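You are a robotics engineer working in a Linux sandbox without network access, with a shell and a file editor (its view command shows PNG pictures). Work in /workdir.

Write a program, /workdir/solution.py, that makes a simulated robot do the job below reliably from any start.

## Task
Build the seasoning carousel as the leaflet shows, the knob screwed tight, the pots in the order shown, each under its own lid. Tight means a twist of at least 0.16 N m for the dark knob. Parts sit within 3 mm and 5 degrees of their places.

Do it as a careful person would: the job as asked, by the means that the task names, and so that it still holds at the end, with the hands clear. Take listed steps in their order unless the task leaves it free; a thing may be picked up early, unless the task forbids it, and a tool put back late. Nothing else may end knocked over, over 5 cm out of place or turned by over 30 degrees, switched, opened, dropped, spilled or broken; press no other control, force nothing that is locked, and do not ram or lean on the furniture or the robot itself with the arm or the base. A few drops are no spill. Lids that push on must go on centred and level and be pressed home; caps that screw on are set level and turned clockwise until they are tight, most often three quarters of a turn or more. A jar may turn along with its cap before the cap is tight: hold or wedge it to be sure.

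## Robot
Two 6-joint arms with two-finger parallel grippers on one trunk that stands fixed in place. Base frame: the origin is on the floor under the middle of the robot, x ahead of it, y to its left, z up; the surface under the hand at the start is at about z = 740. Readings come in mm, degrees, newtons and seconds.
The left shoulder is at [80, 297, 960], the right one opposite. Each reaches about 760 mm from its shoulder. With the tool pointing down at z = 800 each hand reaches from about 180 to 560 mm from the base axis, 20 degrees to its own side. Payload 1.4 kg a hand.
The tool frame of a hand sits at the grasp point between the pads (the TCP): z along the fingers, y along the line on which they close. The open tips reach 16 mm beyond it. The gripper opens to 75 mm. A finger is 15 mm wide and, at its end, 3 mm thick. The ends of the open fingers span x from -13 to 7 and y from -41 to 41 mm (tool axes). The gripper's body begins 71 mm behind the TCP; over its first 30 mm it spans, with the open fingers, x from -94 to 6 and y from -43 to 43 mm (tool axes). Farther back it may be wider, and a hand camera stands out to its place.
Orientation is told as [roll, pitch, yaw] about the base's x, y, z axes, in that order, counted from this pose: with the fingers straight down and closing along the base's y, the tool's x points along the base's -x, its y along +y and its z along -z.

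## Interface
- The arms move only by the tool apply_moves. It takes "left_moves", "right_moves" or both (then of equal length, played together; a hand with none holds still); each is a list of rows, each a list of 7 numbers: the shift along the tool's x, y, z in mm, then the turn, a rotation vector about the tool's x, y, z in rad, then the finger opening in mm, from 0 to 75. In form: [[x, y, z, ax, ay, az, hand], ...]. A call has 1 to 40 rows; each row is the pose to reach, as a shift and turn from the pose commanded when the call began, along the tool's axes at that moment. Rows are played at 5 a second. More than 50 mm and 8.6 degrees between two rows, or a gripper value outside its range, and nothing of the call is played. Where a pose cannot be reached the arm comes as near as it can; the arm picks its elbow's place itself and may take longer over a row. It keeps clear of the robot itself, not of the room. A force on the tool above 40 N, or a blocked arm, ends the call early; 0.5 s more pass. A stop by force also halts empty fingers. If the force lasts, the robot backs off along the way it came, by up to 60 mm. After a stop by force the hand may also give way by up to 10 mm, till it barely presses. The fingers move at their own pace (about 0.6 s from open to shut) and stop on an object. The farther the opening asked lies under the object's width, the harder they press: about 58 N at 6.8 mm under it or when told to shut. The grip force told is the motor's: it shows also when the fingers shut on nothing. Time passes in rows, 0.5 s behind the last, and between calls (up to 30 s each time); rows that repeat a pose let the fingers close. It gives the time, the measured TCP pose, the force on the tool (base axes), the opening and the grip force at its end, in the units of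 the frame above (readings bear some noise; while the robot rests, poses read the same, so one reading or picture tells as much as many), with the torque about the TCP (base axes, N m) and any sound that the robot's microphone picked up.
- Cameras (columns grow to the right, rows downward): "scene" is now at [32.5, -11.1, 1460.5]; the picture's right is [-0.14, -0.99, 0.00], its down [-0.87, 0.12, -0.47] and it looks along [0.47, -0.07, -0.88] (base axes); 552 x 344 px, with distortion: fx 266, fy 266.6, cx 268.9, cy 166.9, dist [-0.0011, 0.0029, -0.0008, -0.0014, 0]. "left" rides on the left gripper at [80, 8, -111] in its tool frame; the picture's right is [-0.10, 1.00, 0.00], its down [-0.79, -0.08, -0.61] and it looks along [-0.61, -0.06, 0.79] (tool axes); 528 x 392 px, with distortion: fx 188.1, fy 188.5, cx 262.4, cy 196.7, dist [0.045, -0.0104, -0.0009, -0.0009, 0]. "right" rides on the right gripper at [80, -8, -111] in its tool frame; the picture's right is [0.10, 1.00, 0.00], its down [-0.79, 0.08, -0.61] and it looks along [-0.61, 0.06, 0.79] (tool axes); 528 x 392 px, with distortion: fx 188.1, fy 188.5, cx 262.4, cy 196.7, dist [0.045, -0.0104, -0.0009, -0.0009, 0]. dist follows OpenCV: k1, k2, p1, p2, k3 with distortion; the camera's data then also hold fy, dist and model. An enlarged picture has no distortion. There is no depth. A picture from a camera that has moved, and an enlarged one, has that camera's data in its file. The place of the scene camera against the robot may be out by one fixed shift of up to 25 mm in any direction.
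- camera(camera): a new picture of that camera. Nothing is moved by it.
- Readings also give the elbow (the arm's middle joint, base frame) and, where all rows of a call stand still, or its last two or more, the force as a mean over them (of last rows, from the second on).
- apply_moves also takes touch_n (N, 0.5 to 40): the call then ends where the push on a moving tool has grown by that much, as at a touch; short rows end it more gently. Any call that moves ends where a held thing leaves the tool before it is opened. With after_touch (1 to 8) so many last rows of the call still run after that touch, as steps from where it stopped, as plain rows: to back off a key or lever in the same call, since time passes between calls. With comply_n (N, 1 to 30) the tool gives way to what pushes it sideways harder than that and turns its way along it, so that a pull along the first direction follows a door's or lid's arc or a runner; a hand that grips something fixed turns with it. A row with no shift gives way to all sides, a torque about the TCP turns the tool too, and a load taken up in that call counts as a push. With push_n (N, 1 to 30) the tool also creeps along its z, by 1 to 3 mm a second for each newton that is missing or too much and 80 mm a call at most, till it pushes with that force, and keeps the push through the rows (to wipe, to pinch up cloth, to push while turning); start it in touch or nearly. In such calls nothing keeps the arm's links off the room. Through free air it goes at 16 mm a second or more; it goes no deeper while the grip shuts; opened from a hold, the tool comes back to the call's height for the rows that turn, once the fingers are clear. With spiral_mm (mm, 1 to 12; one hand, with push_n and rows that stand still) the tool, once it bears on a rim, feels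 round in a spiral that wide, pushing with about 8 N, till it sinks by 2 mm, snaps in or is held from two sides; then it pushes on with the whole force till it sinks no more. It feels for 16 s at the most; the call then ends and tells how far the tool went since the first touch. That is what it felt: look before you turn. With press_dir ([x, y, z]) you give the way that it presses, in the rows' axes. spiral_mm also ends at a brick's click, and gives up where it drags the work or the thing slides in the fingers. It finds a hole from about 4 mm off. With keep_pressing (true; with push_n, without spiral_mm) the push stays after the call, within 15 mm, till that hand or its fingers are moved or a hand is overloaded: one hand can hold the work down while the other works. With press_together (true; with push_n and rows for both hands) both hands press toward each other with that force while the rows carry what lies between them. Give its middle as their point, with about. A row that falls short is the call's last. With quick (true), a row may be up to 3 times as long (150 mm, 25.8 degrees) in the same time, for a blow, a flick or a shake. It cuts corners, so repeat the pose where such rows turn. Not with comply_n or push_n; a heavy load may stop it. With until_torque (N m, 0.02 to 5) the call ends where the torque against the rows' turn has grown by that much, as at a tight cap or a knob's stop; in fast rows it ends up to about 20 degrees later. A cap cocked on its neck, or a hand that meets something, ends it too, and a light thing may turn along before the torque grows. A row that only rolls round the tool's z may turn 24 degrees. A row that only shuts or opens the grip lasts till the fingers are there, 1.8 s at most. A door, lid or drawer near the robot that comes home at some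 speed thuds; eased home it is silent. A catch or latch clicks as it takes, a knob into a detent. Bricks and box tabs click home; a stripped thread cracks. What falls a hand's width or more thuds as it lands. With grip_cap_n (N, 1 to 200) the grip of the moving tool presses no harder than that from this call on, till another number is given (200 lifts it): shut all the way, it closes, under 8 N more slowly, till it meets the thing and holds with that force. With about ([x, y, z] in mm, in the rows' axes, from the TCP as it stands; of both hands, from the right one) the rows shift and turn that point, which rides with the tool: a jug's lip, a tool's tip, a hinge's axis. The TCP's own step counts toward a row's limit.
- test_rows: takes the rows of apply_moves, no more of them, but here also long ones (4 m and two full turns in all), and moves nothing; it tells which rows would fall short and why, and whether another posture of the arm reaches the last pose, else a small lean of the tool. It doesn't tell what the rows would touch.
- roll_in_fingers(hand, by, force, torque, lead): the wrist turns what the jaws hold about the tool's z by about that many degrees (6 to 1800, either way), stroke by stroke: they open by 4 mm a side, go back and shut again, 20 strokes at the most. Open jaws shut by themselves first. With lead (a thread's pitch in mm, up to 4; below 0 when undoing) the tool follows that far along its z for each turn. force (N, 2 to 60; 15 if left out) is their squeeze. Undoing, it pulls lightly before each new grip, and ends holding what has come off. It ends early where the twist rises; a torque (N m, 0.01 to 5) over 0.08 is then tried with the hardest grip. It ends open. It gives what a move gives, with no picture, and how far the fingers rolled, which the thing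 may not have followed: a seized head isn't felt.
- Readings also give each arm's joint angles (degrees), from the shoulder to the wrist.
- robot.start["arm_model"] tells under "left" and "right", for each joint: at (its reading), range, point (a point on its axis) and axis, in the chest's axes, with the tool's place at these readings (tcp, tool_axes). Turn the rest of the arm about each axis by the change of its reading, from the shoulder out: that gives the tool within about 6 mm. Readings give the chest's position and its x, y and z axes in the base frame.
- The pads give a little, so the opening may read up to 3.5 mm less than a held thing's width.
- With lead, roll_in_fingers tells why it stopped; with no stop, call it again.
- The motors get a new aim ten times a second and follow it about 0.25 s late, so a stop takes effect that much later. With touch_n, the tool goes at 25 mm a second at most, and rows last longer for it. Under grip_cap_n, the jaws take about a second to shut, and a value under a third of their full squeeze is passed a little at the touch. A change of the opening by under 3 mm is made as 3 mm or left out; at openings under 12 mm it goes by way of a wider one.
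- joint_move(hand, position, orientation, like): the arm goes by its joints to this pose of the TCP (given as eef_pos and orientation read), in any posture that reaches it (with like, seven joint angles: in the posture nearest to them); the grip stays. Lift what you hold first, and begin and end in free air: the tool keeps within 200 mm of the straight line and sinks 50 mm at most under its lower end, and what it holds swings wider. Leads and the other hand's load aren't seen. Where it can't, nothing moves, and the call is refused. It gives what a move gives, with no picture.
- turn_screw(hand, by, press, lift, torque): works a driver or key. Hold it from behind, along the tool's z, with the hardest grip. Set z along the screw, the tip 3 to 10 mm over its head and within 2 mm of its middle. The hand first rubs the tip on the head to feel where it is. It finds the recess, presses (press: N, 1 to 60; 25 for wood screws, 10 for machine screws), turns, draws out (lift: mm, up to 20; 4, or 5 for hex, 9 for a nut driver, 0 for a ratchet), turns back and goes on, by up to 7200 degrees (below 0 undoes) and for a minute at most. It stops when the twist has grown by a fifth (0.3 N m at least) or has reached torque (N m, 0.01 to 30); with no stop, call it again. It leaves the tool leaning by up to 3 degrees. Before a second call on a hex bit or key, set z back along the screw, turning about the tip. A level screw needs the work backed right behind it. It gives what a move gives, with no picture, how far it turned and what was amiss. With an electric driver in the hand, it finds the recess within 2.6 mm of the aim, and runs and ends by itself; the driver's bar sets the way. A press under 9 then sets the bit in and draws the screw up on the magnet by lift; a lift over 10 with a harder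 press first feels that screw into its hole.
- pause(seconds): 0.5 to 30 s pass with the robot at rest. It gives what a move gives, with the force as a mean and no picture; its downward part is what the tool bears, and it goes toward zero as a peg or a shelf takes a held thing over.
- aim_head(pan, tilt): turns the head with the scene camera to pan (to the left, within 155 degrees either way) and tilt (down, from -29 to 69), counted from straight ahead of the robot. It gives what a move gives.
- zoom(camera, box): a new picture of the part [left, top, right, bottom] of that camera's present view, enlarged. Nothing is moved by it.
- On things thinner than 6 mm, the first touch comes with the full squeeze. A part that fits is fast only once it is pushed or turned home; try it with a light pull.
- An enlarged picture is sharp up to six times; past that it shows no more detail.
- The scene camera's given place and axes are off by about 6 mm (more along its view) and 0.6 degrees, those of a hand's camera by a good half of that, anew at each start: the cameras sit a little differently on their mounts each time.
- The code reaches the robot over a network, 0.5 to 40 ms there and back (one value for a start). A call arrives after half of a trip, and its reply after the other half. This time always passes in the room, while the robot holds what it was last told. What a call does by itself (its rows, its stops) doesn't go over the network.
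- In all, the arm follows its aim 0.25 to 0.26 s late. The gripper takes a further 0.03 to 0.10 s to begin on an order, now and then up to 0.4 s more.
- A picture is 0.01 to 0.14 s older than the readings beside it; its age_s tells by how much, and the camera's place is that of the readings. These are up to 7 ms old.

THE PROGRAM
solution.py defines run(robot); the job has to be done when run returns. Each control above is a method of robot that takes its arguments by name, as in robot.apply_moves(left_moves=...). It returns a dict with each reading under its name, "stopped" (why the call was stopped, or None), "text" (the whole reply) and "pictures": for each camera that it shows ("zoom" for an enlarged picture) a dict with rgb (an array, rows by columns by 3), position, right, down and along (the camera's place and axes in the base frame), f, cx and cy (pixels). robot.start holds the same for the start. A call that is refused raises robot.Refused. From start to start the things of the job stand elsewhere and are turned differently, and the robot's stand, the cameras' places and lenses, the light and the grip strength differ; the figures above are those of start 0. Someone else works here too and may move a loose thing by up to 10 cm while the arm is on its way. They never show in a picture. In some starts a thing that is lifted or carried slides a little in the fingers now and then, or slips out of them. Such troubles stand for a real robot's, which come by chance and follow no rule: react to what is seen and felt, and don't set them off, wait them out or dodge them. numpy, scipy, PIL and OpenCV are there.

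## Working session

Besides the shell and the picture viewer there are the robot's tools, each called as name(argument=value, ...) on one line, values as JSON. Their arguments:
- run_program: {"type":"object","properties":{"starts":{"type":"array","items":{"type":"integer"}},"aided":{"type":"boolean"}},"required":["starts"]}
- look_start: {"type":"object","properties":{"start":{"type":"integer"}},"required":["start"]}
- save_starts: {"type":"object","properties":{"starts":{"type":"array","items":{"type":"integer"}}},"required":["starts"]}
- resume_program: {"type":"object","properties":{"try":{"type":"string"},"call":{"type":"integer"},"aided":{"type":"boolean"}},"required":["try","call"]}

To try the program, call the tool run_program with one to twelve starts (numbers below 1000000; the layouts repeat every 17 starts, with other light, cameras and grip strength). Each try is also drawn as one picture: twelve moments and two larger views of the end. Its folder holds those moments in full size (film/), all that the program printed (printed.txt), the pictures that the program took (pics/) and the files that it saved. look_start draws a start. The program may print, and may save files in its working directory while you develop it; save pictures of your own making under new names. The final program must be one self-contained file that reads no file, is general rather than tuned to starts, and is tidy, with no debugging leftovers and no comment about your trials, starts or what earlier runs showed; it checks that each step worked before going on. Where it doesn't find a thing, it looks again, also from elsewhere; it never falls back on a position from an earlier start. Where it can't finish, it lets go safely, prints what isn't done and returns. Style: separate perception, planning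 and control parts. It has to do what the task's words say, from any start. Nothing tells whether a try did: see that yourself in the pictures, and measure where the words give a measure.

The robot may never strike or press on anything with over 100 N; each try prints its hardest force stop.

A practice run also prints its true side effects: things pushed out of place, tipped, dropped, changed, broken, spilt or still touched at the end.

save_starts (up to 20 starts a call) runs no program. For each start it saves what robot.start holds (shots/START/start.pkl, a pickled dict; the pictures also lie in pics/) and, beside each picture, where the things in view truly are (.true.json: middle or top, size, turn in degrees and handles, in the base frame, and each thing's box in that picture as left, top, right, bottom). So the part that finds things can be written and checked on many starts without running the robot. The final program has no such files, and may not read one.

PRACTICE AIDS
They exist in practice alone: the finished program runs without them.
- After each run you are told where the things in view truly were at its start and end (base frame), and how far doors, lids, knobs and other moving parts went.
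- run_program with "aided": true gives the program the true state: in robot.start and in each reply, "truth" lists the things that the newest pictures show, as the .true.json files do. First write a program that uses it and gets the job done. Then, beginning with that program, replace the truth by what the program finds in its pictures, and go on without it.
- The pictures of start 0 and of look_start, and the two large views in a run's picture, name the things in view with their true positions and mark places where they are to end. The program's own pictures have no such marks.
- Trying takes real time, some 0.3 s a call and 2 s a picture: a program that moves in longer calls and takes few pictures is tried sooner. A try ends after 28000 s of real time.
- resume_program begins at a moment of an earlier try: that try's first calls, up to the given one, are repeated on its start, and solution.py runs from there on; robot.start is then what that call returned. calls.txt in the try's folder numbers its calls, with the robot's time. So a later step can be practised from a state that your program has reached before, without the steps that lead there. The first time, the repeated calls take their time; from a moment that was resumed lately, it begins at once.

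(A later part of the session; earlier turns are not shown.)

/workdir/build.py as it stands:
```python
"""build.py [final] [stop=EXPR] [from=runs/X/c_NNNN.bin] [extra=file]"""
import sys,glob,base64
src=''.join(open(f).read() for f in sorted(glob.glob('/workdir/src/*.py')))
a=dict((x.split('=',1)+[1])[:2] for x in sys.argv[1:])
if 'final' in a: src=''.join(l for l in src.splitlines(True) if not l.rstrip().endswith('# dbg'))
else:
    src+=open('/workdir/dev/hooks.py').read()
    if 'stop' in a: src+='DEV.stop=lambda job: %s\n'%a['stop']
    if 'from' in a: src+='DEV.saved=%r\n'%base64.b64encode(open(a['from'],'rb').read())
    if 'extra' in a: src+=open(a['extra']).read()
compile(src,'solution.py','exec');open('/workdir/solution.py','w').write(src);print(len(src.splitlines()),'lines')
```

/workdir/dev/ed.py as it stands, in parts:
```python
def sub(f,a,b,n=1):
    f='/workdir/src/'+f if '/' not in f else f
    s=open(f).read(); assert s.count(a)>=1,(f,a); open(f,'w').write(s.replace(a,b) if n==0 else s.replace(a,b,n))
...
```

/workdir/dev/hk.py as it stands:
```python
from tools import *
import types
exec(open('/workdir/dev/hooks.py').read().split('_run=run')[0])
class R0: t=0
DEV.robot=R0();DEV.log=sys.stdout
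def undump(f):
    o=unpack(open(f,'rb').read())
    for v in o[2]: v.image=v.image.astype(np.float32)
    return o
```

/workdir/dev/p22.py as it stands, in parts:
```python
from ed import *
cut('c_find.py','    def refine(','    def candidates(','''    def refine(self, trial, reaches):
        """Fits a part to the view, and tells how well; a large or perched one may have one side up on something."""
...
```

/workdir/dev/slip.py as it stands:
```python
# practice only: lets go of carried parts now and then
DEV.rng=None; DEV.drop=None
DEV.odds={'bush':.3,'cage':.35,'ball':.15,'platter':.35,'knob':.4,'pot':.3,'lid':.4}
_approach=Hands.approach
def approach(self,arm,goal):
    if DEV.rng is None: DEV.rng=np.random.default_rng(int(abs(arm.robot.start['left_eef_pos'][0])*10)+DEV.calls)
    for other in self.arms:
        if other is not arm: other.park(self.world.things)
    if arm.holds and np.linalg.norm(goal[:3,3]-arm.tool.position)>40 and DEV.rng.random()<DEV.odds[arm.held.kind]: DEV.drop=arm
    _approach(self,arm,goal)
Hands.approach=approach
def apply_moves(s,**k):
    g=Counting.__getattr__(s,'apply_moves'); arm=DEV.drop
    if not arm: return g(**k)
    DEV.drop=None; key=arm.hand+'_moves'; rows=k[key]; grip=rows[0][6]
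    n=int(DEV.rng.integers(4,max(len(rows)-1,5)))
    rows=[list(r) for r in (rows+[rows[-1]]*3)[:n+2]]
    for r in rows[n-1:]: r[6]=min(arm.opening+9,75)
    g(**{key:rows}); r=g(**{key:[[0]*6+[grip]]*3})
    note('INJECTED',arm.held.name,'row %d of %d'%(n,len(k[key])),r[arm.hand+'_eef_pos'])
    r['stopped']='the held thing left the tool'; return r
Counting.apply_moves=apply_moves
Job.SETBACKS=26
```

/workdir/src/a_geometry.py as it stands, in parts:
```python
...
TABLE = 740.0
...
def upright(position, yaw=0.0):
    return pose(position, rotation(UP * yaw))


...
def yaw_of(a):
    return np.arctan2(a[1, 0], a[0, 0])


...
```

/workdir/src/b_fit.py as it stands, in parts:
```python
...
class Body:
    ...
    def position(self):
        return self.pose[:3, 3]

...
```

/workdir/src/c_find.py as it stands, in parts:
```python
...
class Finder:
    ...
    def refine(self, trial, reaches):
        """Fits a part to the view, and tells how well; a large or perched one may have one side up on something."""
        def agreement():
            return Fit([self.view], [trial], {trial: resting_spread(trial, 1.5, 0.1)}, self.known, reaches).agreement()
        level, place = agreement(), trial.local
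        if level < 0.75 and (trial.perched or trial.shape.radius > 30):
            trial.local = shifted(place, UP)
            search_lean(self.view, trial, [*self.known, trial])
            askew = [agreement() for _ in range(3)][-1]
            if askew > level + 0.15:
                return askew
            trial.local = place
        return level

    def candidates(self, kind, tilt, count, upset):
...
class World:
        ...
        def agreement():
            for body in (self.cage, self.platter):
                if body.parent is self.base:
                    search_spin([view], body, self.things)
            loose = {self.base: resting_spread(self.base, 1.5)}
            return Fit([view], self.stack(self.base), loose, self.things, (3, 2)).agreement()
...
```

```bash
cd /workdir && cat dev/ed.py && cat dev/sum.py && cat dev/lg.sh
```

```text
def sub(f,a,b,n=1):
    f='/workdir/src/'+f if '/' not in f else f
    s=open(f).read(); assert s.count(a)>=1,(f,a); open(f,'w').write(s.replace(a,b) if n==0 else s.replace(a,b,n))
def cut(f,a,b,new):
    f='/workdir/src/'+f
    s=open(f).read(); i=s.index(a); j=s.index(b,i) if b else len(s); open(f,'w').write(s[:i]+new+s[j:])
import sys,glob,re
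for d in sorted(sum([glob.glob('/workdir/runs/%s*'%a) for a in sys.argv[1:]],[])):
    try: L=[l.rstrip() for l in open(d+'/log.txt') if not l.startswith('#')]
    except FileNotFoundError: continue
    print('==',d.split('/')[-1],L[-1][:11] if L else '',open(d+'/printed.txt').read().strip().replace('\n',' | ')[-200:])
    part=None;tries=0
    for l in L:
        t=l[12:]
        if t.startswith('MOVE'):
            part=' '.join(t.split(' cost')[0].split()[1:]);tries=0
            if float(t.split('cost ')[1].split()[0])>4: print('  ',l[:130])
        m=re.match(r'lower to (\S+): (\S+)',t)
        if m and float(m[2])>max(float(m[1]),0)+4: print('  ',l[:100],part)
        if t.startswith(('TROUBLE','stopped','Traceback','SOUND')) and 'stops so far' not in t: print('  ',l[:150],'<',part)
        if t.startswith('survey') and "'" in t.split('{')[0]: print('  ',l[:150].split('{')[0])
        if t.startswith('knob z'): print('  ',l,[x[12:].split()[4] for x in L if x[12:].startswith('stroke')][-3:],len([x for x in L if x[12:].startswith('stroke')]))
#!/bin/bash
# lg.sh RUN from to [all]
awk -v a=$2 -v b=$3 -v all=$4 '{n=($1=="#")?$2:$1; if(n>=a&&n<=b&&(all||$1!="#")) print}' /workdir/runs/$1/log.txt | cut -c1-${W:-200}
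```

```bash
cd /workdir/dev && cat > p23.py <<'EOF'
from ed import *
sub('c_find.py','''            askew = [agreement() for _ in range(3)][-1]
            if askew > level + 0.15:
                return askew
''','''            askew = [agreement() for _ in range(3)][-1]
            if trial.position[2] < TABLE + 2:
                trial.local = upright((*trial.position[:2], TABLE), yaw_of(trial.pose))
            if askew > level + 0.15:
                return askew
''')
EOF
python p23.py; cd ..; cat dev/t86.py | head -40; cp -r src src_bak_2400
```

```text
# all stored re-find surveys: same result as in the run?
from hk import *
import re
note=lambda *a,**k:0
runs=sorted(sum([glob.glob('/workdir/runs/%s_*'%r) for r in sys.argv[3:]],[]))[int(sys.argv[1])::int(sys.argv[2])]
for run in runs:
    for l in open(run+'/log.txt'):
        m=re.match(r" *(\d+) +\S+ survey, lost (\[.+?\]) missing (\[.*\])",l)
        if not m or m[2]=='[]' or m[2].startswith('[]'): continue
        call=int(m[1]);job,arm,views,loose=undump(run+'/d_%04d.bin'%call);v=views[0];w=job.world
        nxt=[f for f in sorted(glob.glob(run+'/c_*.bin')) if int(f[-8:-4])==call]
        if not nxt: continue
        then={b.name:b for b in unpack(open(nxt[0],'rb').read())[0].world.things}
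        t=time.process_time();w.verify(v,Eyes.HEAD_SPREAD/100,set(job.unchecked));lost=w.missing;w.find_missing(v,Eyes.HEAD_SPREAD/100)
        out=[]
        for b in lost:
            o=then.get(b.name)
            if b.local is None and o is None: continue
            if b.local is None or o is None: out.append('%s %s'%(b.name,'NOW MISSING' if o else 'now found %s %.0f'%(b.position,tilt_of(b.pose)/DEG)))
            elif np.linalg.norm(b.position-o.position)>2 or b.perched: out.append('%s %s %.0f -> %s %.0f %s'%(b.name,o.position,tilt_of(o.pose)/DEG,b.position,tilt_of(b.pose)/DEG,'perched'*bool(b.perched)))
        print(run[-12:],call,len(lost),'%.0fs'%(time.process_time()-t),out or '',flush=True)
```

```bash
cd /workdir && python build.py extra=dev/slip.py
```

```text
2556 lines
```

run_program(starts=[17,18,19,20,21,23,25])

```text
start 17: the program ran to its end; ended at 1723 s after 1240 calls; force stops 0; side effects: none; picture: runs/048_start17/film.png
truly, at the start (base frame, mm): brass bush middle [649.0, 313.0, 766.0], turned 97.0 degrees; ball cage middle [687.0, 116.0, 752.0], turned -175.0 degrees; steel ball middle [270.0, 158.0, 750.0], turned -161.0 degrees; steel ball middle [683.0, 376.0, 750.0], turned -155.0 degrees; steel ball middle [584.0, 346.0, 750.0], turned 148.0 degrees; steel ball middle [468.0, 199.0, 750.0], turned 146.0 degrees; steel ball middle [268.0, 98.0, 750.0], turned 15.0 degrees; steel ball middle [355.0, 279.0, 750.0], turned -37.0 degrees; steel ball middle [706.0, 235.0, 750.0], turned -61.0 degrees; steel ball middle [369.0, 353.0, 750.0], turned 160.0 degrees; gold platter middle [690.0, -117.0, 756.0], turned -91.0 degrees; red pot middle [680.0, -305.0, 761.0], turned 14.0 degrees; red lid middle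 [328.0, 87.0, 754.0], turned -171.0 degrees; green pot middle [346.0, -323.0, 761.0], turned 180.0 degrees; green lid middle [296.0, -18.0, 754.0], turned -50.0 degrees; blue pot middle [414.0, -396.0, 761.0], turned 59.0 degrees
truly, at the end (base frame, mm): gold platter middle [506.0, 50.0, 788.0], turned -96.0 degrees; red pot middle [548.0, -1.0, 799.0], turned 51.0 degrees; red lid middle [548.0, -1.0, 827.0], turned 158.0 degrees; green pot middle [558.0, 92.0, 799.0], turned -12.0 degrees; green lid middle [558.0, 92.0, 827.0], turned -19.0 degrees; blue pot middle [464.0, 101.0, 799.0], turned 114.0 degrees; blue lid middle [465.0, 101.0, 827.0], turned 11.0 degrees; yellow pot middle [455.0, 9.0, 799.0], turned -76.0 degrees; yellow lid middle [455.0, 9.0, 827.0], turned -121.0 degrees; dark knob middle [505.0, 50.0, 824.0], turned -86.0 degrees
The carousel is built.
calls 1240 pics 500 cpu 355

start 18: the program ran to its end; ended at 1938 s after 1398 calls; force stops 0; side effects: none; picture: runs/048_start18/film.png
truly, at the start (base frame, mm): brass bush middle [489.0, 136.0, 766.0], turned 113.0 degrees; ball cage middle [674.0, 194.0, 752.0], turned -92.0 degrees; steel ball middle [373.0, 156.0, 750.0], turned -81.0 degrees; steel ball middle [343.0, 293.0, 750.0], turned -86.0 degrees; steel ball middle [424.0, 152.0, 750.0], turned -87.0 degrees; steel ball middle [341.0, 96.0, 750.0], turned -18.0 degrees; steel ball middle [750.0, 347.0, 750.0], turned 50.0 degrees; steel ball middle [419.0, 112.0, 750.0], turned 52.0 degrees; steel ball middle [374.0, 35.0, 750.0], turned 83.0 degrees; steel ball middle [488.0, 469.0, 750.0], turned 171.0 degrees; gold platter middle [685.0, -150.0, 756.0], turned -90.0 degrees; red pot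 middle [311.0, -58.0, 761.0], turned -131.0 degrees; red lid middle [697.0, 29.0, 754.0], turned -44.0 degrees; green pot middle [421.0, -132.0, 761.0], turned -13.0 degrees; green lid middle [518.0, -315.0, 754.0], turned 170.0 degrees; blue pot middle [450.0, -266.0, 761.0], turned -4.0 degrees
truly, at the end (base frame, mm): gold platter middle [506.0, 1.0, 788.0], turned -87.0 degrees; red pot middle [555.0, -44.0, 799.0], turned -145.0 degrees; red lid middle [555.0, -44.0, 827.0], turned -23.0 degrees; green pot middle [550.0, 49.0, 799.0], turned 7.0 degrees; green lid middle [550.0, 49.0, 827.0], turned -159.0 degrees; blue pot middle [457.0, 45.0, 799.0], turned 41.0 degrees; blue lid middle [457.0, 46.0, 827.0], turned -92.0 degrees; yellow pot middle [462.0, -47.0, 799.0], turned 29.0 degrees; yellow lid middle [463.0, -47.0, 827.0], turned -127.0 degrees; dark knob middle [505.0, 0.0, 824.0], turned 11.0 degrees
The carousel is built.
calls 1398 pics 597 cpu 401

start 19: the program ran to its end; ended at 1707 s after 1211 calls; force stops 0; side effects: none; picture: runs/048_start19/film.png
truly, at the start (base frame, mm): brass bush middle [392.0, 20.0, 766.0], turned 109.0 degrees; ball cage middle [687.0, 155.0, 752.0], turned 18.0 degrees; steel ball middle [352.0, 83.0, 750.0], turned -128.0 degrees; steel ball middle [358.0, 231.0, 750.0], turned -20.0 degrees; steel ball middle [457.0, 107.0, 750.0], turned 94.0 degrees; steel ball middle [548.0, 117.0, 750.0], turned 70.0 degrees; steel ball middle [401.0, 229.0, 750.0], turned 18.0 degrees; steel ball middle [449.0, 415.0, 750.0], turned 44.0 degrees; steel ball middle [481.0, 348.0, 750.0], turned 88.0 degrees; gold platter middle [740.0, -167.0, 756.0], turned -89.0 degrees; red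 pot middle [600.0, -344.0, 761.0], turned -26.0 degrees; red lid middle [425.0, -205.0, 754.0], turned 74.0 degrees; green pot middle [698.0, -484.0, 761.0], turned 169.0 degrees; green lid middle [546.0, -542.0, 754.0], turned -152.0 degrees; blue pot middle [340.0, -307.0, 761.0], turned 3.0 degrees; blue lid middle [492.0, -333.0, 754.0], turned -65.0 degrees
truly, at the end (base frame, mm): gold platter middle [556.0, -50.0, 788.0], turned -94.0 degrees; red pot middle [600.0, -100.0, 799.0], turned 18.0 degrees; red lid middle [599.0, -100.0, 827.0], turned 31.0 degrees; green pot middle [606.0, -6.0, 799.0], turned -139.0 degrees; green lid middle [606.0, -7.0, 827.0], turned -94.0 degrees; blue pot middle [513.0, 0.0, 799.0], turned 11.0 degrees; blue lid middle [514.0, 0.0, 827.0], turned 99.0 degrees; yellow pot middle [506.0, -92.0, 799.0], turned 169.0 degrees; yellow lid middle [507.0, -92.0, 827.0], turned -160.0 degrees; dark knob middle [555.0, -50.0, 824.0], turned -150.0 degrees
The carousel is built.
calls 1211 pics 501 cpu 332

start 20: the program ran to its end; ended at 566 s after 423 calls; force stops 0; side effects: none; picture: runs/048_start20/film.png
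truly, at the start (base frame, mm): brass bush middle [634.0, 84.0, 766.0], turned 19.0 degrees; ball cage middle [685.0, -40.0, 752.0], turned 3.0 degrees; steel ball middle [403.0, 343.0, 750.0], turned -145.0 degrees; steel ball middle [605.0, 200.0, 750.0], turned -113.0 degrees; steel ball middle [357.0, 223.0, 750.0], turned 147.0 degrees; steel ball middle [702.0, 95.0, 750.0], turned 48.0 degrees; steel ball middle [305.0, 297.0, 750.0], turned -1.0 degrees; steel ball middle [421.0, 52.0, 750.0], turned -52.0 degrees; steel ball middle [550.0, 124.0, 750.0], turned -58.0 degrees; steel ball middle [473.0, 50.0, 750.0], turned 60.0 degrees; gold platter middle [685.0, -250.0, 756.0], turned -90.0 degrees; red pot middle [606.0, -408.0, 761.0], turned 88.0 degrees; red lid middle [334.0, -81.0, 754.0], turned -50.0 degrees; green pot middle [538.0, -452.0, 761.0], turned -79.0 degrees; green lid middle [363.0, -302.0, 754.0], turned 14.0 degrees; blue pot middle [742.0, -451.0, 761.0], turned 55.0 degrees
truly, at the end (base frame, mm): brass bush middle [505.0, -100.0, 778.0], turned 0.0 degrees; gold platter middle [505.0, -100.0, 788.0], turned -89.0 degrees; red pot middle [606.0, -408.0, 761.0], turned 88.0 degrees; red lid middle [334.0, -81.0, 754.0], turned -50.0 degrees; green pot middle [538.0, -452.0, 761.0], turned -79.0 degrees; green lid middle [363.0, -302.0, 754.0], turned 14.0 degrees; blue pot middle [742.0, -451.0, 761.0], turned 55.0 degrees; blue lid middle [362.0, -515.0, 754.0], turned 72.0 degrees; yellow pot middle [327.0, -183.0, 761.0], turned 169.0 degrees; yellow lid middle [452.0, -335.0, 754.0], turned 129.0 degrees; dark knob middle [540.0, -9.0, 795.0], turned -52.0 degrees
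Gave up: the knob is out of reach. Not done: knob, green pot, red pot, blue pot, yellow pot, green lid, red lid, blue lid, yellow lid, tightening the knob.
calls 423 pics 180 cpu 96

start 21: the program ran to its end; ended at 334 s after 245 calls; force stops 0; side effects: none; picture: runs/048_start21/film.png
truly, at the start (base frame, mm): brass bush middle [447.0, 481.0, 766.0], turned -116.0 degrees; ball cage middle [641.0, 279.0, 752.0], turned -122.0 degrees; steel ball middle [261.0, 205.0, 750.0], turned 121.0 degrees; steel ball middle [393.0, 276.0, 750.0], turned 5.0 degrees; steel ball middle [333.0, 395.0, 750.0], turned -112.0 degrees; steel ball middle [393.0, 203.0, 750.0], turned 105.0 degrees; steel ball middle [543.0, 503.0, 750.0], turned -125.0 degrees; steel ball middle [345.0, 115.0, 750.0], turned -136.0 degrees; steel ball middle [500.0, 208.0, 750.0], turned -110.0 degrees; gold platter middle [690.0, -98.0, 756.0], turned -90.0 degrees; red pot middle [510.0, -319.0, 761.0], turned -143.0 degrees; red lid middle [235.0, -178.0, 754.0], turned 23.0 degrees; green pot middle [650.0, -252.0, 761.0], turned -162.0 degrees; green lid middle [459.0, -118.0, 754.0], turned 39.0 degrees; blue pot middle [374.0, -435.0, 761.0], turned -107.0 degrees; blue lid middle [355.0, -14.0, 754.0], turned 42.0 degrees
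truly, at the end (base frame, mm): brass bush middle [505.0, 50.0, 778.0], turned -170.0 degrees; ball cage middle [505.0, 51.0, 768.0], turned -153.0 degrees; steel ball middle [532.0, -2.0, 762.0], turned 160.0 degrees; steel ball middle [453.0, 24.0, 762.0], turned -112.0 degrees; steel ball middle [787.0, 132.0, 750.0], turned 98.0 degrees; steel ball middle [487.0, -5.0, 762.0], turned 170.0 degrees; steel ball middle [478.0, 103.0, 762.0], turned 165.0 degrees; steel ball middle [522.0, 105.0, 762.0], turned -146.0 degrees; steel ball middle [449.0, 69.0, 762.0], turned -125.0 degrees; gold platter middle [690.0, -98.0, 756.0], turned -90.0 degrees; red pot middle [510.0, -319.0, 761.0], turned -143.0 degrees; red lid middle [235.0, -178.0, 754.0], turned 23.0 degrees; green pot middle [650.0, -252.0, 761.0], turned -162.0 degrees; green lid middle [459.0, -118.0, 754.0], turned 39.0 degrees; blue pot middle [374.0, -435.0, 761.0], turned -107.0 degrees; blue lid middle [355.0, -14.0, 754.0], turned 42.0 degrees
Gave up: the ball 5 is out of reach. Not done: ball 5, ball 6, platter, knob, green pot, red pot, blue pot, yellow pot, green lid, red lid, blue lid, yellow lid, tightening the knob.
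calls 245 pics 102 cpu 69

start 23: the program ran to its end; ended at 2839 s after 2117 calls; force stops 0; side effects: none; picture: runs/048_start23/film.png
truly, at the start (base frame, mm): brass bush middle [346.0, -181.0, 766.0], turned 19.0 degrees; ball cage middle [674.0, -15.0, 752.0], turned -96.0 degrees; steel ball middle [733.0, 113.0, 750.0], turned 116.0 degrees; steel ball middle [450.0, -79.0, 750.0], turned 95.0 degrees; steel ball middle [559.0, 111.0, 750.0], turned -56.0 degrees; steel ball middle [313.0, 34.0, 750.0], turned 12.0 degrees; steel ball middle [561.0, 36.0, 750.0], turned 28.0 degrees; steel ball middle [519.0, 215.0, 750.0], turned 62.0 degrees; steel ball middle [570.0, 159.0, 750.0], turned 9.0 degrees; steel ball middle [534.0, -49.0, 750.0], turned -152.0 degrees; gold platter middle [687.0, -335.0, 756.0], turned -90.0 degrees; red pot middle [244.0, -589.0, 761.0], turned -101.0 degrees; red lid middle [484.0, -660.0, 754.0], turned 2.0 degrees; green pot middle [307.0, -105.0, 761.0], turned 6.0 degrees; green lid middle [352.0, -279.0, 754.0], turned 37.0 degrees; blue pot middle [273.0, -469.0, 761.0], turned -163.0 degrees
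truly, at the end (base frame, mm): ball cage middle [505.0, -200.0, 768.0], turned -133.0 degrees; steel ball middle [504.0, -142.0, 762.0], turned 95.0 degrees; steel ball middle [447.0, -202.0, 762.0], turned 33.0 degrees; steel ball middle [462.0, -161.0, 762.0], turned -58.0 degrees; steel ball middle [465.0, -243.0, 762.0], turned -59.0 degrees; gold platter middle [506.0, -200.0, 788.0], turned -130.0 degrees; red pot middle [512.0, -266.0, 799.0], turned -102.0 degrees; red lid middle [484.0, -660.0, 754.0], turned 2.0 degrees; green pot middle [573.0, -194.0, 799.0], turned 21.0 degrees; green lid middle [373.0, -183.0, 755.0], turned 144.0 degrees; blue pot middle [501.0, -134.0, 799.0], turned -137.0 degrees; blue lid middle [663.0, -505.0, 754.0], turned 157.0 degrees; yellow pot middle [441.0, -205.0, 799.0], turned 74.0 degrees; yellow lid middle [391.0, -423.0, 754.0], turned -158.0 degrees; dark knob middle [505.0, -200.0, 824.0], turned 54.0 degrees
Gave up: the right arm was stopped (the held thing left the tool). Not done: green lid, red lid, blue lid, yellow lid.
calls 2117 pics 908 cpu 645

start 25: the program ran to its end; ended at 1320 s after 988 calls; force stops 0; side effects: none; picture: runs/048_start25/film.png
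truly, at the start (base frame, mm): brass bush middle [714.0, 249.0, 766.0], turned 15.0 degrees; ball cage middle [694.0, 115.0, 752.0], turned -78.0 degrees; steel ball middle [266.0, 287.0, 750.0], turned 165.0 degrees; steel ball middle [558.0, 172.0, 750.0], turned 61.0 degrees; steel ball middle [354.0, 54.0, 750.0], turned -172.0 degrees; steel ball middle [359.0, -126.0, 750.0], turned 163.0 degrees; steel ball middle [538.0, 342.0, 750.0], turned -125.0 degrees; steel ball middle [612.0, 295.0, 750.0], turned 159.0 degrees; steel ball middle [442.0, 286.0, 756.0], turned 104.0 degrees; steel ball middle [542.0, 289.0, 750.0], turned 46.0 degrees; gold platter middle [685.0, -150.0, 756.0], turned -90.0 degrees; red pot middle [529.0, -237.0, 761.0], turned -89.0 degrees; red lid middle [494.0, -312.0, 754.0], turned 96.0 degrees; green pot middle [463.0, -147.0, 761.0], turned 162.0 degrees; green lid middle [488.0, -440.0, 754.0], turned -160.0 degrees; blue pot middle [213.0, -127.0, 761.0], turned -65.0 degrees
truly, at the end (base frame, mm): gold platter middle [506.0, 0.0, 788.0], turned -85.0 degrees; red pot middle [557.0, -42.0, 799.0], turned -52.0 degrees; red lid middle [557.0, -42.0, 827.0], turned 120.0 degrees; green pot middle [548.0, 51.0, 799.0], turned 180.0 degrees; green lid middle [548.0, 51.0, 827.0], turned -94.0 degrees; blue pot middle [455.0, 42.0, 799.0], turned -138.0 degrees; blue lid middle [455.0, 42.0, 827.0], turned 10.0 degrees; yellow pot middle [464.0, -51.0, 799.0], turned 180.0 degrees; yellow lid middle [465.0, -50.0, 827.0], turned -11.0 degrees; dark knob middle [505.0, 0.0, 824.0], turned 104.0 degrees
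The carousel is built.
calls 988 pics 398 cpu 198
```

```bash
cd /workdir && for s in 20 21 23; do echo == $s; grep -v '^#' runs/048_start$s/log.txt | grep -E 'MOVE|INJECTED|TROUBLE|survey|SOUND' | cut -c1-190 | tail -42; done
```

```text
== 20
  14    5.2 survey, missing [] {'red': np.float64(-0.8087122437469288), 'green': np.float64(0.7503510775190949), 'blue': np.float64(-3.950304897336724), 'yellow': np.float64(-2.3912415760706
  36   69.9 MOVE bush left cost 0.8 -20/42 -40/42 [641.98  73.96 740.  ] -> [ 512.71 -110.15  752.  ]
  76  109.4 survey, lost [] missing []
  76  109.4 MOVE cage right cost 2.0 20/51 40/51 [692.91 -49.67 740.  ] -> [ 512.64 -110.25  757.1 ]
  87  127.3 INJECTED cage row 10 of 16 [679.8, -35.9, 905.3]
  88  128.1 TROUBLE the right arm was stopped (the held thing left the tool)
 102  139.0 survey, lost ['cage'] missing []
 102  139.0 MOVE cage right cost 1.8 20/48 40/48 [690.72 -47.83 740.  ] -> [ 512.61 -110.22  757.09]
 145  191.5 survey, lost [] missing []
 145  191.5 MOVE ball 5 right cost 0.0 50/15 20/15 [428.5   41.55 740.  ] -> [ 537.5  -162.67  752.66]
 162  222.8 MOVE ball 3 right cost 0.0 40/21 30/15 [480.01  39.97 740.  ] -> [ 460.54 -135.68  752.43]
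 178  245.6 MOVE ball 8 left cost 0.1 10/15 -40/27 [410.12 331.99 740.  ] -> [457.58 -90.95 752.03]
 193  272.4 MOVE ball 2 left cost 0.1 -10/15 -40/27 [364.86 212.95 740.  ] -> [486.34 -57.56 751.88]
 209  295.5 MOVE ball 4 left cost 0.2 -20/18 -30/33 [557.87 113.98 740.  ] -> [531.37 -54.3  751.81]
 218  308.7 INJECTED ball 4 row 10 of 12 [519.2, -46.4, 810.0]
 219  309.4 TROUBLE the left arm was stopped (the held thing left the tool)
 233  318.4 survey, lost [] missing []
 233  318.4 MOVE ball 7 left cost 0.4 -10/24 -40/42 [612.31 189.53 740.  ] -> [563.76 -82.51 751.  ]
 248  343.6 MOVE ball 6 right cost 0.5 70/45 10/15 [312.33 286.51 740.  ] -> [ 495.56 -165.44  751.63]
 266  379.1 MOVE ball 1 left cost 2.7 -20/51 -80/60 [709.09  84.69 740.  ] -> [ 567.71 -126.1   751.42]
 277  399.6 INJECTED ball 1 row 5 of 18 [656.3, 34.2, 851.6]
 278  400.3 TROUBLE the left arm was stopped (the held thing left the tool)
 292  409.3 survey, lost ['ball 8'] missing []
 292  409.3 MOVE ball 8 left cost 3.0 -20/51 -80/60 [712.82  75.99 740.  ] -> [ 567.48 -125.71  752.17]
 323  455.3 survey, lost [] missing []
 323  455.3 MOVE platter right cost 0.6 10/39 14/39 [ 692.39 -260.04  740.  ] -> [ 512.79 -110.06  771.97]
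 338  478.5 INJECTED platter row 10 of 17 [571.0, -138.7, 917.8]
 339  479.3 TROUBLE the right arm was stopped (the held thing left the tool)
 353  487.7 survey, lost ['platter'] missing []
 353  487.7 MOVE platter right cost 0.3 10/33 11/33 [ 638.21 -215.33  750.65] -> [ 512.93 -110.16  771.97]
 394  537.4 survey, lost [] missing []
 394  537.4 MOVE knob left cost 0.7 0/42 -40/42 [642.9  251.94 740.  ] -> [ 512.81 -109.81  814.31]
 406  555.8 INJECTED knob row 14 of 19 [503.5, -88.4, 897.0]
 407  556.5 TROUBLE the left arm was stopped (the held thing left the tool)
 423  565.9 survey, lost ['knob'] missing []
 423  565.9 TROUBLE the knob is out of reach
== 21
  14    4.3 survey, missing [] {'red': np.float64(-0.7861256299515923), 'green': np.float64(0.7676877151889383), 'blue': np.float64(-3.9277182835413855), 'yellow': np.float64(-2.373904938400
  36   73.4 MOVE bush left cost 0.1 30/24 -30/24 [451.83 484.61 740.  ] -> [509.16  53.09 752.  ]
  79  112.8 survey, lost [] missing []
  79  112.8 MOVE cage left cost 0.2 0/30 -30/30 [645.34 281.57 740.  ] -> [508.91  52.89 757.32]
 115  148.3 survey, lost [] missing []
 115  148.3 MOVE ball 2 left cost 0.0 -10/15 -30/15 [503.75 210.71 740.  ] -> [454.04  71.58 750.8 ]
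 129  173.0 MOVE ball 1 left cost 0.0 -30/15 -20/15 [349.44 118.17 740.  ] -> [527.07 107.98 751.1 ]
 147  198.6 MOVE ball 6 left cost 0.0 0/15 -40/15 [397.26 279.63 740.  ] -> [455.36  30.55 751.13]
 157  214.5 INJECTED ball 6 row 7 of 15 [426.6, 115.5, 827.8]
 158  215.2 SOUND ['heard: thud']
 158  215.2 TROUBLE the left arm was stopped (the held thing left the tool)
 172  223.0 survey, lost ['ball 5', 'ball 6'] missing []
 172  223.0 MOVE ball 3 left cost 0.0 10/18 -40/12 [578.7  416.15 740.  ] -> [454.65  31.53 751.53]
 187  249.4 MOVE ball 4 left cost 0.0 30/18 -40/15 [547.28 505.57 740.  ] -> [487.03 106.15 751.64]
 201  271.8 MOVE ball 6 left cost 0.0 30/18 -40/18 [547.25 505.53 740.  ] -> [485.25  -0.87 751.58]
 203  276.1 TROUBLE the ball 6 isn't where it was
 214  280.0 survey, lost ['ball 6'] missing ['ball 6']
 214  280.0 MOVE ball 7 left cost 0.0 30/12 -40/18 [337.99 398.8  740.  ] -> [484.97  -0.43 752.26]
 228  303.5 MOVE ball 8 left cost 0.1 -70/12 -40/27 [265.63 208.8  740.  ] -> [529.73  -1.52 752.21]
 244  326.7 TROUBLE the ball 5 is out of reach
== 23
1445 1989.3 TROUBLE the right camera doesn't show what it should
1456 1994.1 survey, lost ['green lid'] missing ['green lid']
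1484 2100.3 MOVE green lid right cost 8.0 18/20 60/30 [ 558.59 -278.84  807.97] -> [ 323.89 -203.85  763.9 ]
1499 2130.0 INJECTED green lid row 6 of 17 [454.7, -245.2, 872.3]
1500 2130.7 TROUBLE the right arm was stopped (the held thing left the tool)
1514 2138.5 survey, lost ['green lid'] missing []
1514 2138.5 MOVE green lid right cost 0.5 40/36 10/36 [ 599.37 -240.54  779.49] -> [ 583.95 -195.99  813.56]
1583 2216.6 TROUBLE the green lid doesn't go in
1604 2234.5 survey, lost [] missing []
1604 2234.5 MOVE green lid right cost 0.4 -10/36 10/36 [ 437.34 -347.25  740.  ] -> [ 583.1  -192.61  813.01]
1653 2292.4 TROUBLE the green lid doesn't go in
1674 2309.3 survey, lost [] missing []
1674 2309.3 MOVE green lid right cost 0.4 -10/33 10/33 [ 437.19 -346.16  740.  ] -> [ 582.74 -191.9   813.19]
1734 2380.2 TROUBLE the green lid doesn't go in
1755 2397.2 survey, lost [] missing []
1755 2397.2 MOVE green lid right cost 0.4 -10/36 10/36 [ 433.77 -347.47  740.  ] -> [ 583.44 -190.9   813.27]
1817 2471.2 TROUBLE the green lid doesn't go in
1836 2488.3 survey, lost [] missing []
1836 2488.3 MOVE green lid right cost 0.4 -10/36 10/36 [ 435.86 -345.55  740.  ] -> [ 583.45 -190.17  813.3 ]
1847 2505.5 INJECTED green lid row 7 of 15 [506.4, -257.5, 898.4]
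1848 2506.2 TROUBLE the right arm was stopped (the held thing left the tool)
1862 2513.6 survey, lost ['green lid'] missing []
1862 2513.6 MOVE green lid right cost 0.6 50/36 10/36 [ 472.27 -312.92  740.  ] -> [ 582.99 -189.91  813.42]
1925 2590.7 TROUBLE the green lid doesn't go in
1944 2607.5 survey, lost [] missing []
1944 2607.5 MOVE green lid right cost 0.4 -10/36 10/36 [ 439.49 -346.31  740.  ] -> [ 584.03 -190.63  812.96]
1957 2629.7 INJECTED green lid row 13 of 15 [569.5, -194.0, 875.2]
1958 2630.4 TROUBLE the right arm was stopped (the held thing left the tool)
1974 2640.3 survey, lost [] missing []
1974 2640.3 MOVE green lid right cost 0.4 10/36 10/36 [ 578.62 -196.21  820.36] -> [ 583.5 -190.6  812.8]
2029 2705.7 TROUBLE the green lid doesn't go in
2031 2711.6 INJECTED green lid row 8 of 14 [418.2, -67.2, 852.8]
2046 2720.7 survey, lost ['green lid'] missing []
2046 2720.7 MOVE green lid left cost 1.4 -75/51 -120/-16 [378.82  13.28 763.9 ] -> [322.77 -10.79 758.79]
2058 2755.1 INJECTED green lid row 5 of 21 [347.9, 13.9, 834.1]
2059 2755.8 TROUBLE the left arm was stopped (the held thing left the tool)
2073 2764.9 survey, lost ['green lid'] missing []
2073 2764.9 MOVE green lid left cost 1.3 -68/-12 -60/55 [353.72  77.01 763.9 ] -> [ 322.77 -184.21  758.79]
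2101 2811.7 survey, lost ['green lid'] missing []
2101 2811.7 MOVE green lid right cost 0.5 70/36 10/36 [ 319.42 -179.6   740.  ] -> [ 584.45 -191.5   813.  ]
2112 2830.1 INJECTED green lid row 10 of 19 [466.7, -192.8, 904.7]
2113 2830.8 TROUBLE the right arm was stopped (the held thing left the tool)
```

```bash
cd /workdir && grep -v '^#' runs/048_start23/log.txt | grep -E 'MOVE|INJECTED|TROUBLE|survey|SOUND' | cut -c1-170 | awk '$1>900 && $1<1450'; W=210 dev/lg.sh 048_start23 1604 1656
```

```text
 936 1422.0 survey, lost ['green lid'] missing []
 936 1422.0 MOVE green lid left cost 1.4 -74/51 -120/-16 [487.73 -98.06 763.9 ] -> [322.77 -10.79 758.79]
 948 1461.7 INJECTED green lid row 17 of 23 [315.2, -13.3, 848.7]
 949 1462.5 TROUBLE the left arm was stopped (the held thing left the tool)
 964 1472.5 survey, lost ['green lid'] missing []
 964 1472.5 MOVE green lid right cost 0.3 40/33 10/33 [346.24 -62.84 740.  ] -> [ 570.06 -156.64  812.96]
1034 1551.7 TROUBLE the green lid doesn't go in
1053 1567.5 survey, lost [] missing []
1053 1567.5 MOVE green lid right cost 0.3 30/33 10/33 [432.01 -60.43 740.  ] -> [ 571.55 -159.43  812.83]
1100 1623.6 TROUBLE the green lid doesn't go in
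1119 1640.2 survey, lost [] missing []
1119 1640.2 MOVE green lid right cost 0.4 -10/33 10/33 [ 433.55 -346.27  740.  ] -> [ 575.37 -163.97  812.37]
1175 1705.8 TROUBLE the green lid doesn't go in
1194 1721.1 survey, lost [] missing []
1194 1721.1 MOVE green lid right cost 0.4 -10/36 10/36 [ 435.7 -345.3  740. ] -> [ 578.09 -168.49  812.76]
1246 1781.8 TROUBLE the green lid doesn't go in
1265 1797.3 survey, lost [] missing []
1265 1797.3 MOVE green lid right cost 0.4 -10/36 10/36 [ 436.66 -345.09  740.  ] -> [ 578.61 -169.9   812.64]
1278 1815.9 SOUND ['heard: thud']
1279 1817.2 INJECTED green lid row 6 of 15 [484.6, -271.4, 895.6]
1280 1818.0 TROUBLE the right arm was stopped (the held thing left the tool)
1294 1825.3 survey, lost ['green lid'] missing []
1294 1825.3 MOVE green lid right cost 0.4 -10/36 10/36 [ 439.76 -341.57  740.  ] -> [ 578.64 -169.9   812.64]
1354 1896.5 TROUBLE the green lid doesn't go in
1373 1913.6 survey, lost [] missing []
1373 1913.6 MOVE green lid right cost 0.4 -10/36 10/36 [ 435.65 -345.    740.  ] -> [ 579.31 -171.67  812.45]
1386 1935.2 INJECTED green lid row 11 of 15 [567.3, -174.6, 885.7]
1387 1935.9 TROUBLE the right arm was stopped (the held thing left the tool)
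1403 1945.1 survey, lost [] missing []
1403 1945.1 MOVE green lid right cost 0.4 0/36 10/36 [ 581.2  -171.19  806.92] -> [ 579.2  -170.87  812.44]
1445 1989.3 TROUBLE the right camera doesn't show what it should
1604 2234.5 loose
1604 2234.5 verify red pot 94 0.89 tilt 0.5 True red 0.41 0.78
1604 2234.5 verify yellow pot 99 0.90 tilt 0.7 True yellow 0.37 0.89
1604 2234.5 verify blue pot 95 0.93 tilt 0.6 True blue 0.19 0.73
1604 2234.5 verify green pot 83 0.70 tilt 0.7 True yellow 1.00 1.03
1604 2234.5 survey, lost [] missing []
1604 2234.5 MOVE green lid right cost 0.4 -10/36 10/36 [ 437.34 -347.25  740.  ] -> [ 583.1  -192.61  813.01]
1607 2240.9 look 0.76 787 |  2.72 [ 0.32  0.02 -1.54 -0.13 -0.01  0.19] | green lid 0.62 [-1.4  -0.17  0.    0.   -0.   -0.  ]
1611 2244.2 look 0.78 770 |  1.72 [ 0.09  0.25 -0.78 -0.09  0.03  0.09] | green lid 0.78 [-0.13 -0.01  0.   -0.   -0.   -0.  ]
1613 2247.3 grasp off [ 0.92 -0.62  0.36]
1614 2248.4 width 13.6 46.4 [ 1.07 -0.32  0.34]
1617 2252.0 look 0.81 976 |  1.90 [ 0.35 -1.18 -1.13  0.06  0.01  0.18] | green lid 0.91 [ 0.49 -1.55  1.86 -0.68  1.02 -0.17] | green pot 0.62 [ 0.1   0.31 -0.21 -0.02 -0.07 -0.09] | platter 0.74 [ 0.23 -0.06 
1617 2252.0 align 24 [-0.09 -1.7  -0.13] tilt 10.4
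1621 2255.2 look 0.82 1073 |  1.37 [ 0.35 -0.3  -0.63  0.01  0.02  0.09] | green lid 0.91 [-0.13 -0.51  0.17  0.04  0.06 -0.08] | green pot 0.70 [ 0.1  -0.18 -0.07 -0.04 -0.02  0.02] | platter 0.76 [-0.25 -0.09
1621 2255.2 align 5 [ 0.35 -0.27 -1.33] tilt 9.4
1622 2257.3 dipped [5.46 0.97 4.67] [4.4, 1.0, 2.1]
1623 2258.8 forward [4.39 1.09 9.53] [-8.0, -1.3, 0.7]
1624 2260.8 lower to -2.0: 8.4 [6.5  1.27] [5.8, 0.6, 1.1]
1627 2262.7 look 0.80 966 |  1.87 [ 0.37  1.38 -1.17 -0.05  0.01 -0.02] | green lid 0.89 [-1.58  0.43  0.64  0.16  0.09  0.05] | green pot 0.64 [-0.47 -0.23 -0.05 -0.   -0.02  0.41] | platter 0.75 [ 0.27  0.21 
1627 2262.7 align 24 [-2.09  0.14 -1.37] tilt 8.9
1632 2267.5 look 0.82 1068 |  1.16 [-0.11  0.74 -0.47 -0.02 -0.01  0.04] | green lid 0.94 [-0.55  0.55  0.34  0.08  0.   -0.02] | green pot 0.67 [-0.07  0.05 -0.03  0.   -0.    0.03] | platter 0.75 [ 0.07  0.08
1632 2267.5 align 5 [-0.5  -0.24  0.18] tilt 9.8
1633 2269.7 dipped [1.95 0.83 5.41] [5.7, 1.8, 0.7]
1634 2271.2 forward [4.99 0.89 9.68] [-5.8, -1.2, 1.1]
1635 2273.1 lower to -2.0: 8.4 [7.4  1.15] [7.5, 1.1, 0.5]
1638 2275.1 look 0.80 968 |  1.69 [ 0.42  0.22 -1.01 -0.01 -0.01  0.12] | green lid 0.93 [-0.84 -0.39  0.59  0.22  0.13 -0.09] | green pot 0.64 [ 0.18  0.07 -0.22  0.03 -0.   -0.14] | platter 0.71 [-0.09 -0.12 
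1638 2275.1 align 24 [-2.99  0.52 -1.31] tilt 9.3
1641 2277.4 look 0.82 1075 |  1.01 [ 0.07  0.53 -0.37  0.01 -0.01  0.04] | green lid 0.94 [-0.42  0.35  0.14  0.06 -0.02 -0.03] | green pot 0.71 [ 0.03  0.05 -0.01 -0.04  0.03  0.  ] | platter 0.74 [-0.   -0.02
1641 2277.4 align 5 [-0.16  0.29  0.75] tilt 9.8
1642 2279.6 dipped [3.31 0.65 5.91] [7.8, 1.4, 0.2]
1643 2281.1 forward [8.12 1.3  8.93] [-6.3, -1.4, 1.2]
1644 2283.1 lower to -2.0: 8.8 [9.48 1.57] [6.6, 1.2, 1.0]
1647 2285.0 look 0.81 994 |  1.50 [ 0.44  0.77 -0.98 -0.03 -0.    0.01] | green lid 0.89 [-1.47 -0.28  0.64 -0.02  0.18  0.  ] | green pot 0.65 [-0.17 -0.05  0.    0.01 -0.01  0.17] | platter 0.73 [ 0.18  0.05 
1647 2285.0 align 24 [-2.93 -1.05 -3.99] tilt 9.5
1650 2286.9 look 0.83 1078 |  0.78 [ 0.3  -0.05 -0.24  0.03 -0.    0.05] | green lid 0.96 [-0.06 -0.1  -0.09  0.06 -0.06 -0.06] | green pot 0.67 [ 0.12 -0.2  -0.02  0.    0.05 -0.03] | platter 0.76 [-0.29 -0.07
1650 2286.9 align 5 [-0.24 -0.26  0.58] tilt 9.9
1651 2289.0 dipped [2.82 1.59 5.87] [7.5, 1.6, -0.2]
1652 2290.5 forward [6.55 0.59 9.4 ] [-5.6, -1.1, 0.6]
1653 2292.4 lower to -2.0: 8.8 [8.02 1.85] [6.1, 0.5, 0.3]
1653 2292.4 TROUBLE the green lid doesn't go in
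1655 2297.5 look 0.75 511 |  2.32 [-0.03  1.28 -1.17 -0.2  -0.01  0.03] | green lid 0.91 [-1.37  0.87  1.    0.37 -0.27  0.1 ]
1655 2297.5 align 24 [2.98 2.87 3.57] tilt 0.7
```

```bash
cd /workdir && cat dev/crop.py; cat dev/t84.py; ls runs/048_start20 | head -20; ls runs/048_start20/o_042*
```

```text
from hk import *
# crop.py RUN name call[:viewindex]...
run,name=sys.argv[1:3];ims=[]
for a in sys.argv[3:]:
    c,*k=a.split(':');job,arm,views,loose=undump('runs/%s/d_%04d.bin'%(run,int(c)));w=job.world
    v=views[int(k[0]) if k else 0];b=[b for b in w.things if b.name==name or name=='.' and (b is arm.held or b in loose and b.shape.radius<30)][-1]
    if arm: sp=arm.model.spread(arm.joints);fit=fit_with_search(lambda:Fit(views,w.things,{arm.tool:sp,**loose},reaches=(12,9,6,4,3,2,2)),w.things,b)
    mid=apply(b.pose,UP*b.shape.height/2);r=(max(b.shape.radius,b.shape.height/2)+14)/v.mm_per_pixel(mid);p=v.pixels(mid);s=200/r
    M=np.array([[s,0,200-s*p[0]],[0,s,200-s*p[1]]])
    im=cv2.warpAffine((255*(v.image/255.)**.6).astype(np.uint8)[...,::-1],M,(400,400),flags=cv2.INTER_CUBIC);ims.append(im.copy())
    for o in w.things:
        P,_=visible_outline(v,o,w.things,2.5)
        for x,y in v.pixels(P)@M[:,:2].T+M[:,2]: cv2.circle(im,(int(x*16),int(y*16)),20,(255,0,255) if o is b else (255,255,0),-1,cv2.LINE_AA,4)
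    cv2.putText(im,a,(5,18),0,.6,(0,255,255),2);ims.append(im)
mosaic(ims,4,'pics/a.png')
# re-run a stored survey with the present source and draw the found part
from hk import *
import re
quiet=len(sys.argv)>1 and sys.argv[1]=='-q'
if quiet: note=lambda *a,**k:0
ims=[]
for a in sys.argv[1+quiet:]:
    run,st,call,name=a.split(':');name=name.replace('_',' ')
    job,arm,views,loose=undump('/workdir/runs/%s_start%s/d_%04d.bin'%(run,st,int(call)));v=views[0];w=job.world
    b=[b for b in w.all if b.name==name][0];t=time.process_time()
    lids=[l for l in w.lids.values() if l in w.things]
    w.verify(v,Eyes.HEAD_SPREAD/100,set(job.unchecked));w.find_missing(v,Eyes.HEAD_SPREAD/100)
    ag=b.local is not None and Fit([v],[b],{b:np.full(6,1e-3)},w.things,(2,)).agreement()
    print(a,'missing',[m.name for m in w.missing],b.local is not None and '%s tilt %.0f agr %.2f'%(b.position,tilt_of(b.pose)/DEG,ag),'%.0fs'%(time.process_time()-t),flush=True)
    x,y=v.pixels((b if b.local is not None else w.base).position+(0,0,15)).astype(int);R=170 if b.shape.radius>30 or b.local is None else 70
    x=max(x,R);y=max(y,R);s=400/(2*R)
    im=cv2.resize((255*(v.image[y-R:y+R,x-R:x+R,::-1]/255)**.7).astype(np.uint8),(400,400),interpolation=cv2.INTER_CUBIC)
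    for o in w.things:
        for p in v.pixels(visible_outline(v,o,w.things,4)[0]): cv2.circle(im,tuple((((p-(x-R,y-R)+.5)*s-.5)*16).astype(int).tolist()),14,(255,0,255) if o is b else (255,255,0),-1,cv2.LINE_AA,4)
    cv2.putText(im,a,(5,20),0,.6,(0,255,255),2);ims.append(im)
mosaic(ims,4,'/workdir/pics/a.png')
c_0036.bin
c_0065.bin
c_0076.bin
c_0102.bin
c_0134.bin
c_0145.bin
c_0162.bin
c_0178.bin
c_0193.bin
c_0209.bin
c_0233.bin
c_0248.bin
c_0266.bin
c_0292.bin
c_0312.bin
c_0323.bin
c_0353.bin
c_0383.bin
c_0394.bin
c_0423.bin
runs/048_start20/o_0423s.jpg
```

```bash
cd /workdir && grep -v '^#' runs/048_start23/log.txt | grep -E 'MOVE|INJECTED|TROUBLE|survey|SOUND|verify green' | cut -c1-170 | awk '$1>700 && $1<940'; OMP_NUM_THREADS=1 python dev/crop.py 048_start23 "green pot" 1604 1621:1 1621 936
```

```text
 707 1119.7 MOVE blue pot right cost 0.0 -70/15 0/15 [ 285.99 -465.94  740.  ] -> [ 475.02 -150.23  777.04]
 718 1134.8 INJECTED blue pot row 4 of 19 [309.1, -410.3, 841.3]
 719 1135.6 TROUBLE the right arm was stopped (the held thing left the tool)
 733 1141.5 verify green pot 90 0.68 tilt 0.6 True yellow 0.99 1.01
 733 1141.5 survey, lost ['blue pot'] missing []
 733 1141.5 MOVE blue pot right cost 0.0 -70/15 0/15 [ 292.56 -467.4   740.  ] -> [ 474.53 -149.97  777.52]
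 744 1160.2 INJECTED blue pot row 8 of 19 [356.8, -325.3, 840.8]
 745 1160.9 TROUBLE the right arm was stopped (the held thing left the tool)
 759 1167.3 verify green pot 90 0.69 tilt 0.6 True yellow 1.00 1.02
 759 1167.3 survey, lost ['blue pot'] missing []
 759 1167.3 MOVE blue pot right cost 0.0 -40/15 0/15 [ 340.43 -384.92  740.  ] -> [ 474.53 -149.97  777.5 ]
 782 1196.3 MOVE yellow pot right cost 0.0 -40/15 10/15 [ 392.55 -549.51  740.  ] -> [ 471.62 -243.06  776.96]
 819 1232.0 verify green pot 90 0.68 tilt 0.5 True yellow 0.99 1.02
 819 1232.0 survey, lost [] missing []
 819 1232.0 MOVE green lid right cost 0.3 20/33 10/33 [ 365.75 -275.78  740.  ] -> [ 567.99 -153.38  813.15]
 878 1302.5 TROUBLE the green lid doesn't go in
 880 1307.5 INJECTED green lid row 6 of 12 [418.8, -67.8, 858.9]
 895 1316.4 verify green pot 89 0.70 tilt 0.6 True yellow 1.00 1.02
 895 1316.4 survey, lost ['green lid'] missing ['green lid']
 936 1422.0 verify green pot 89 0.70 tilt 0.6 True yellow 1.00 1.02
 936 1422.0 survey, lost ['green lid'] missing []
 936 1422.0 MOVE green lid left cost 1.4 -74/51 -120/-16 [487.73 -98.06 763.9 ] -> [322.77 -10.79 758.79]
```

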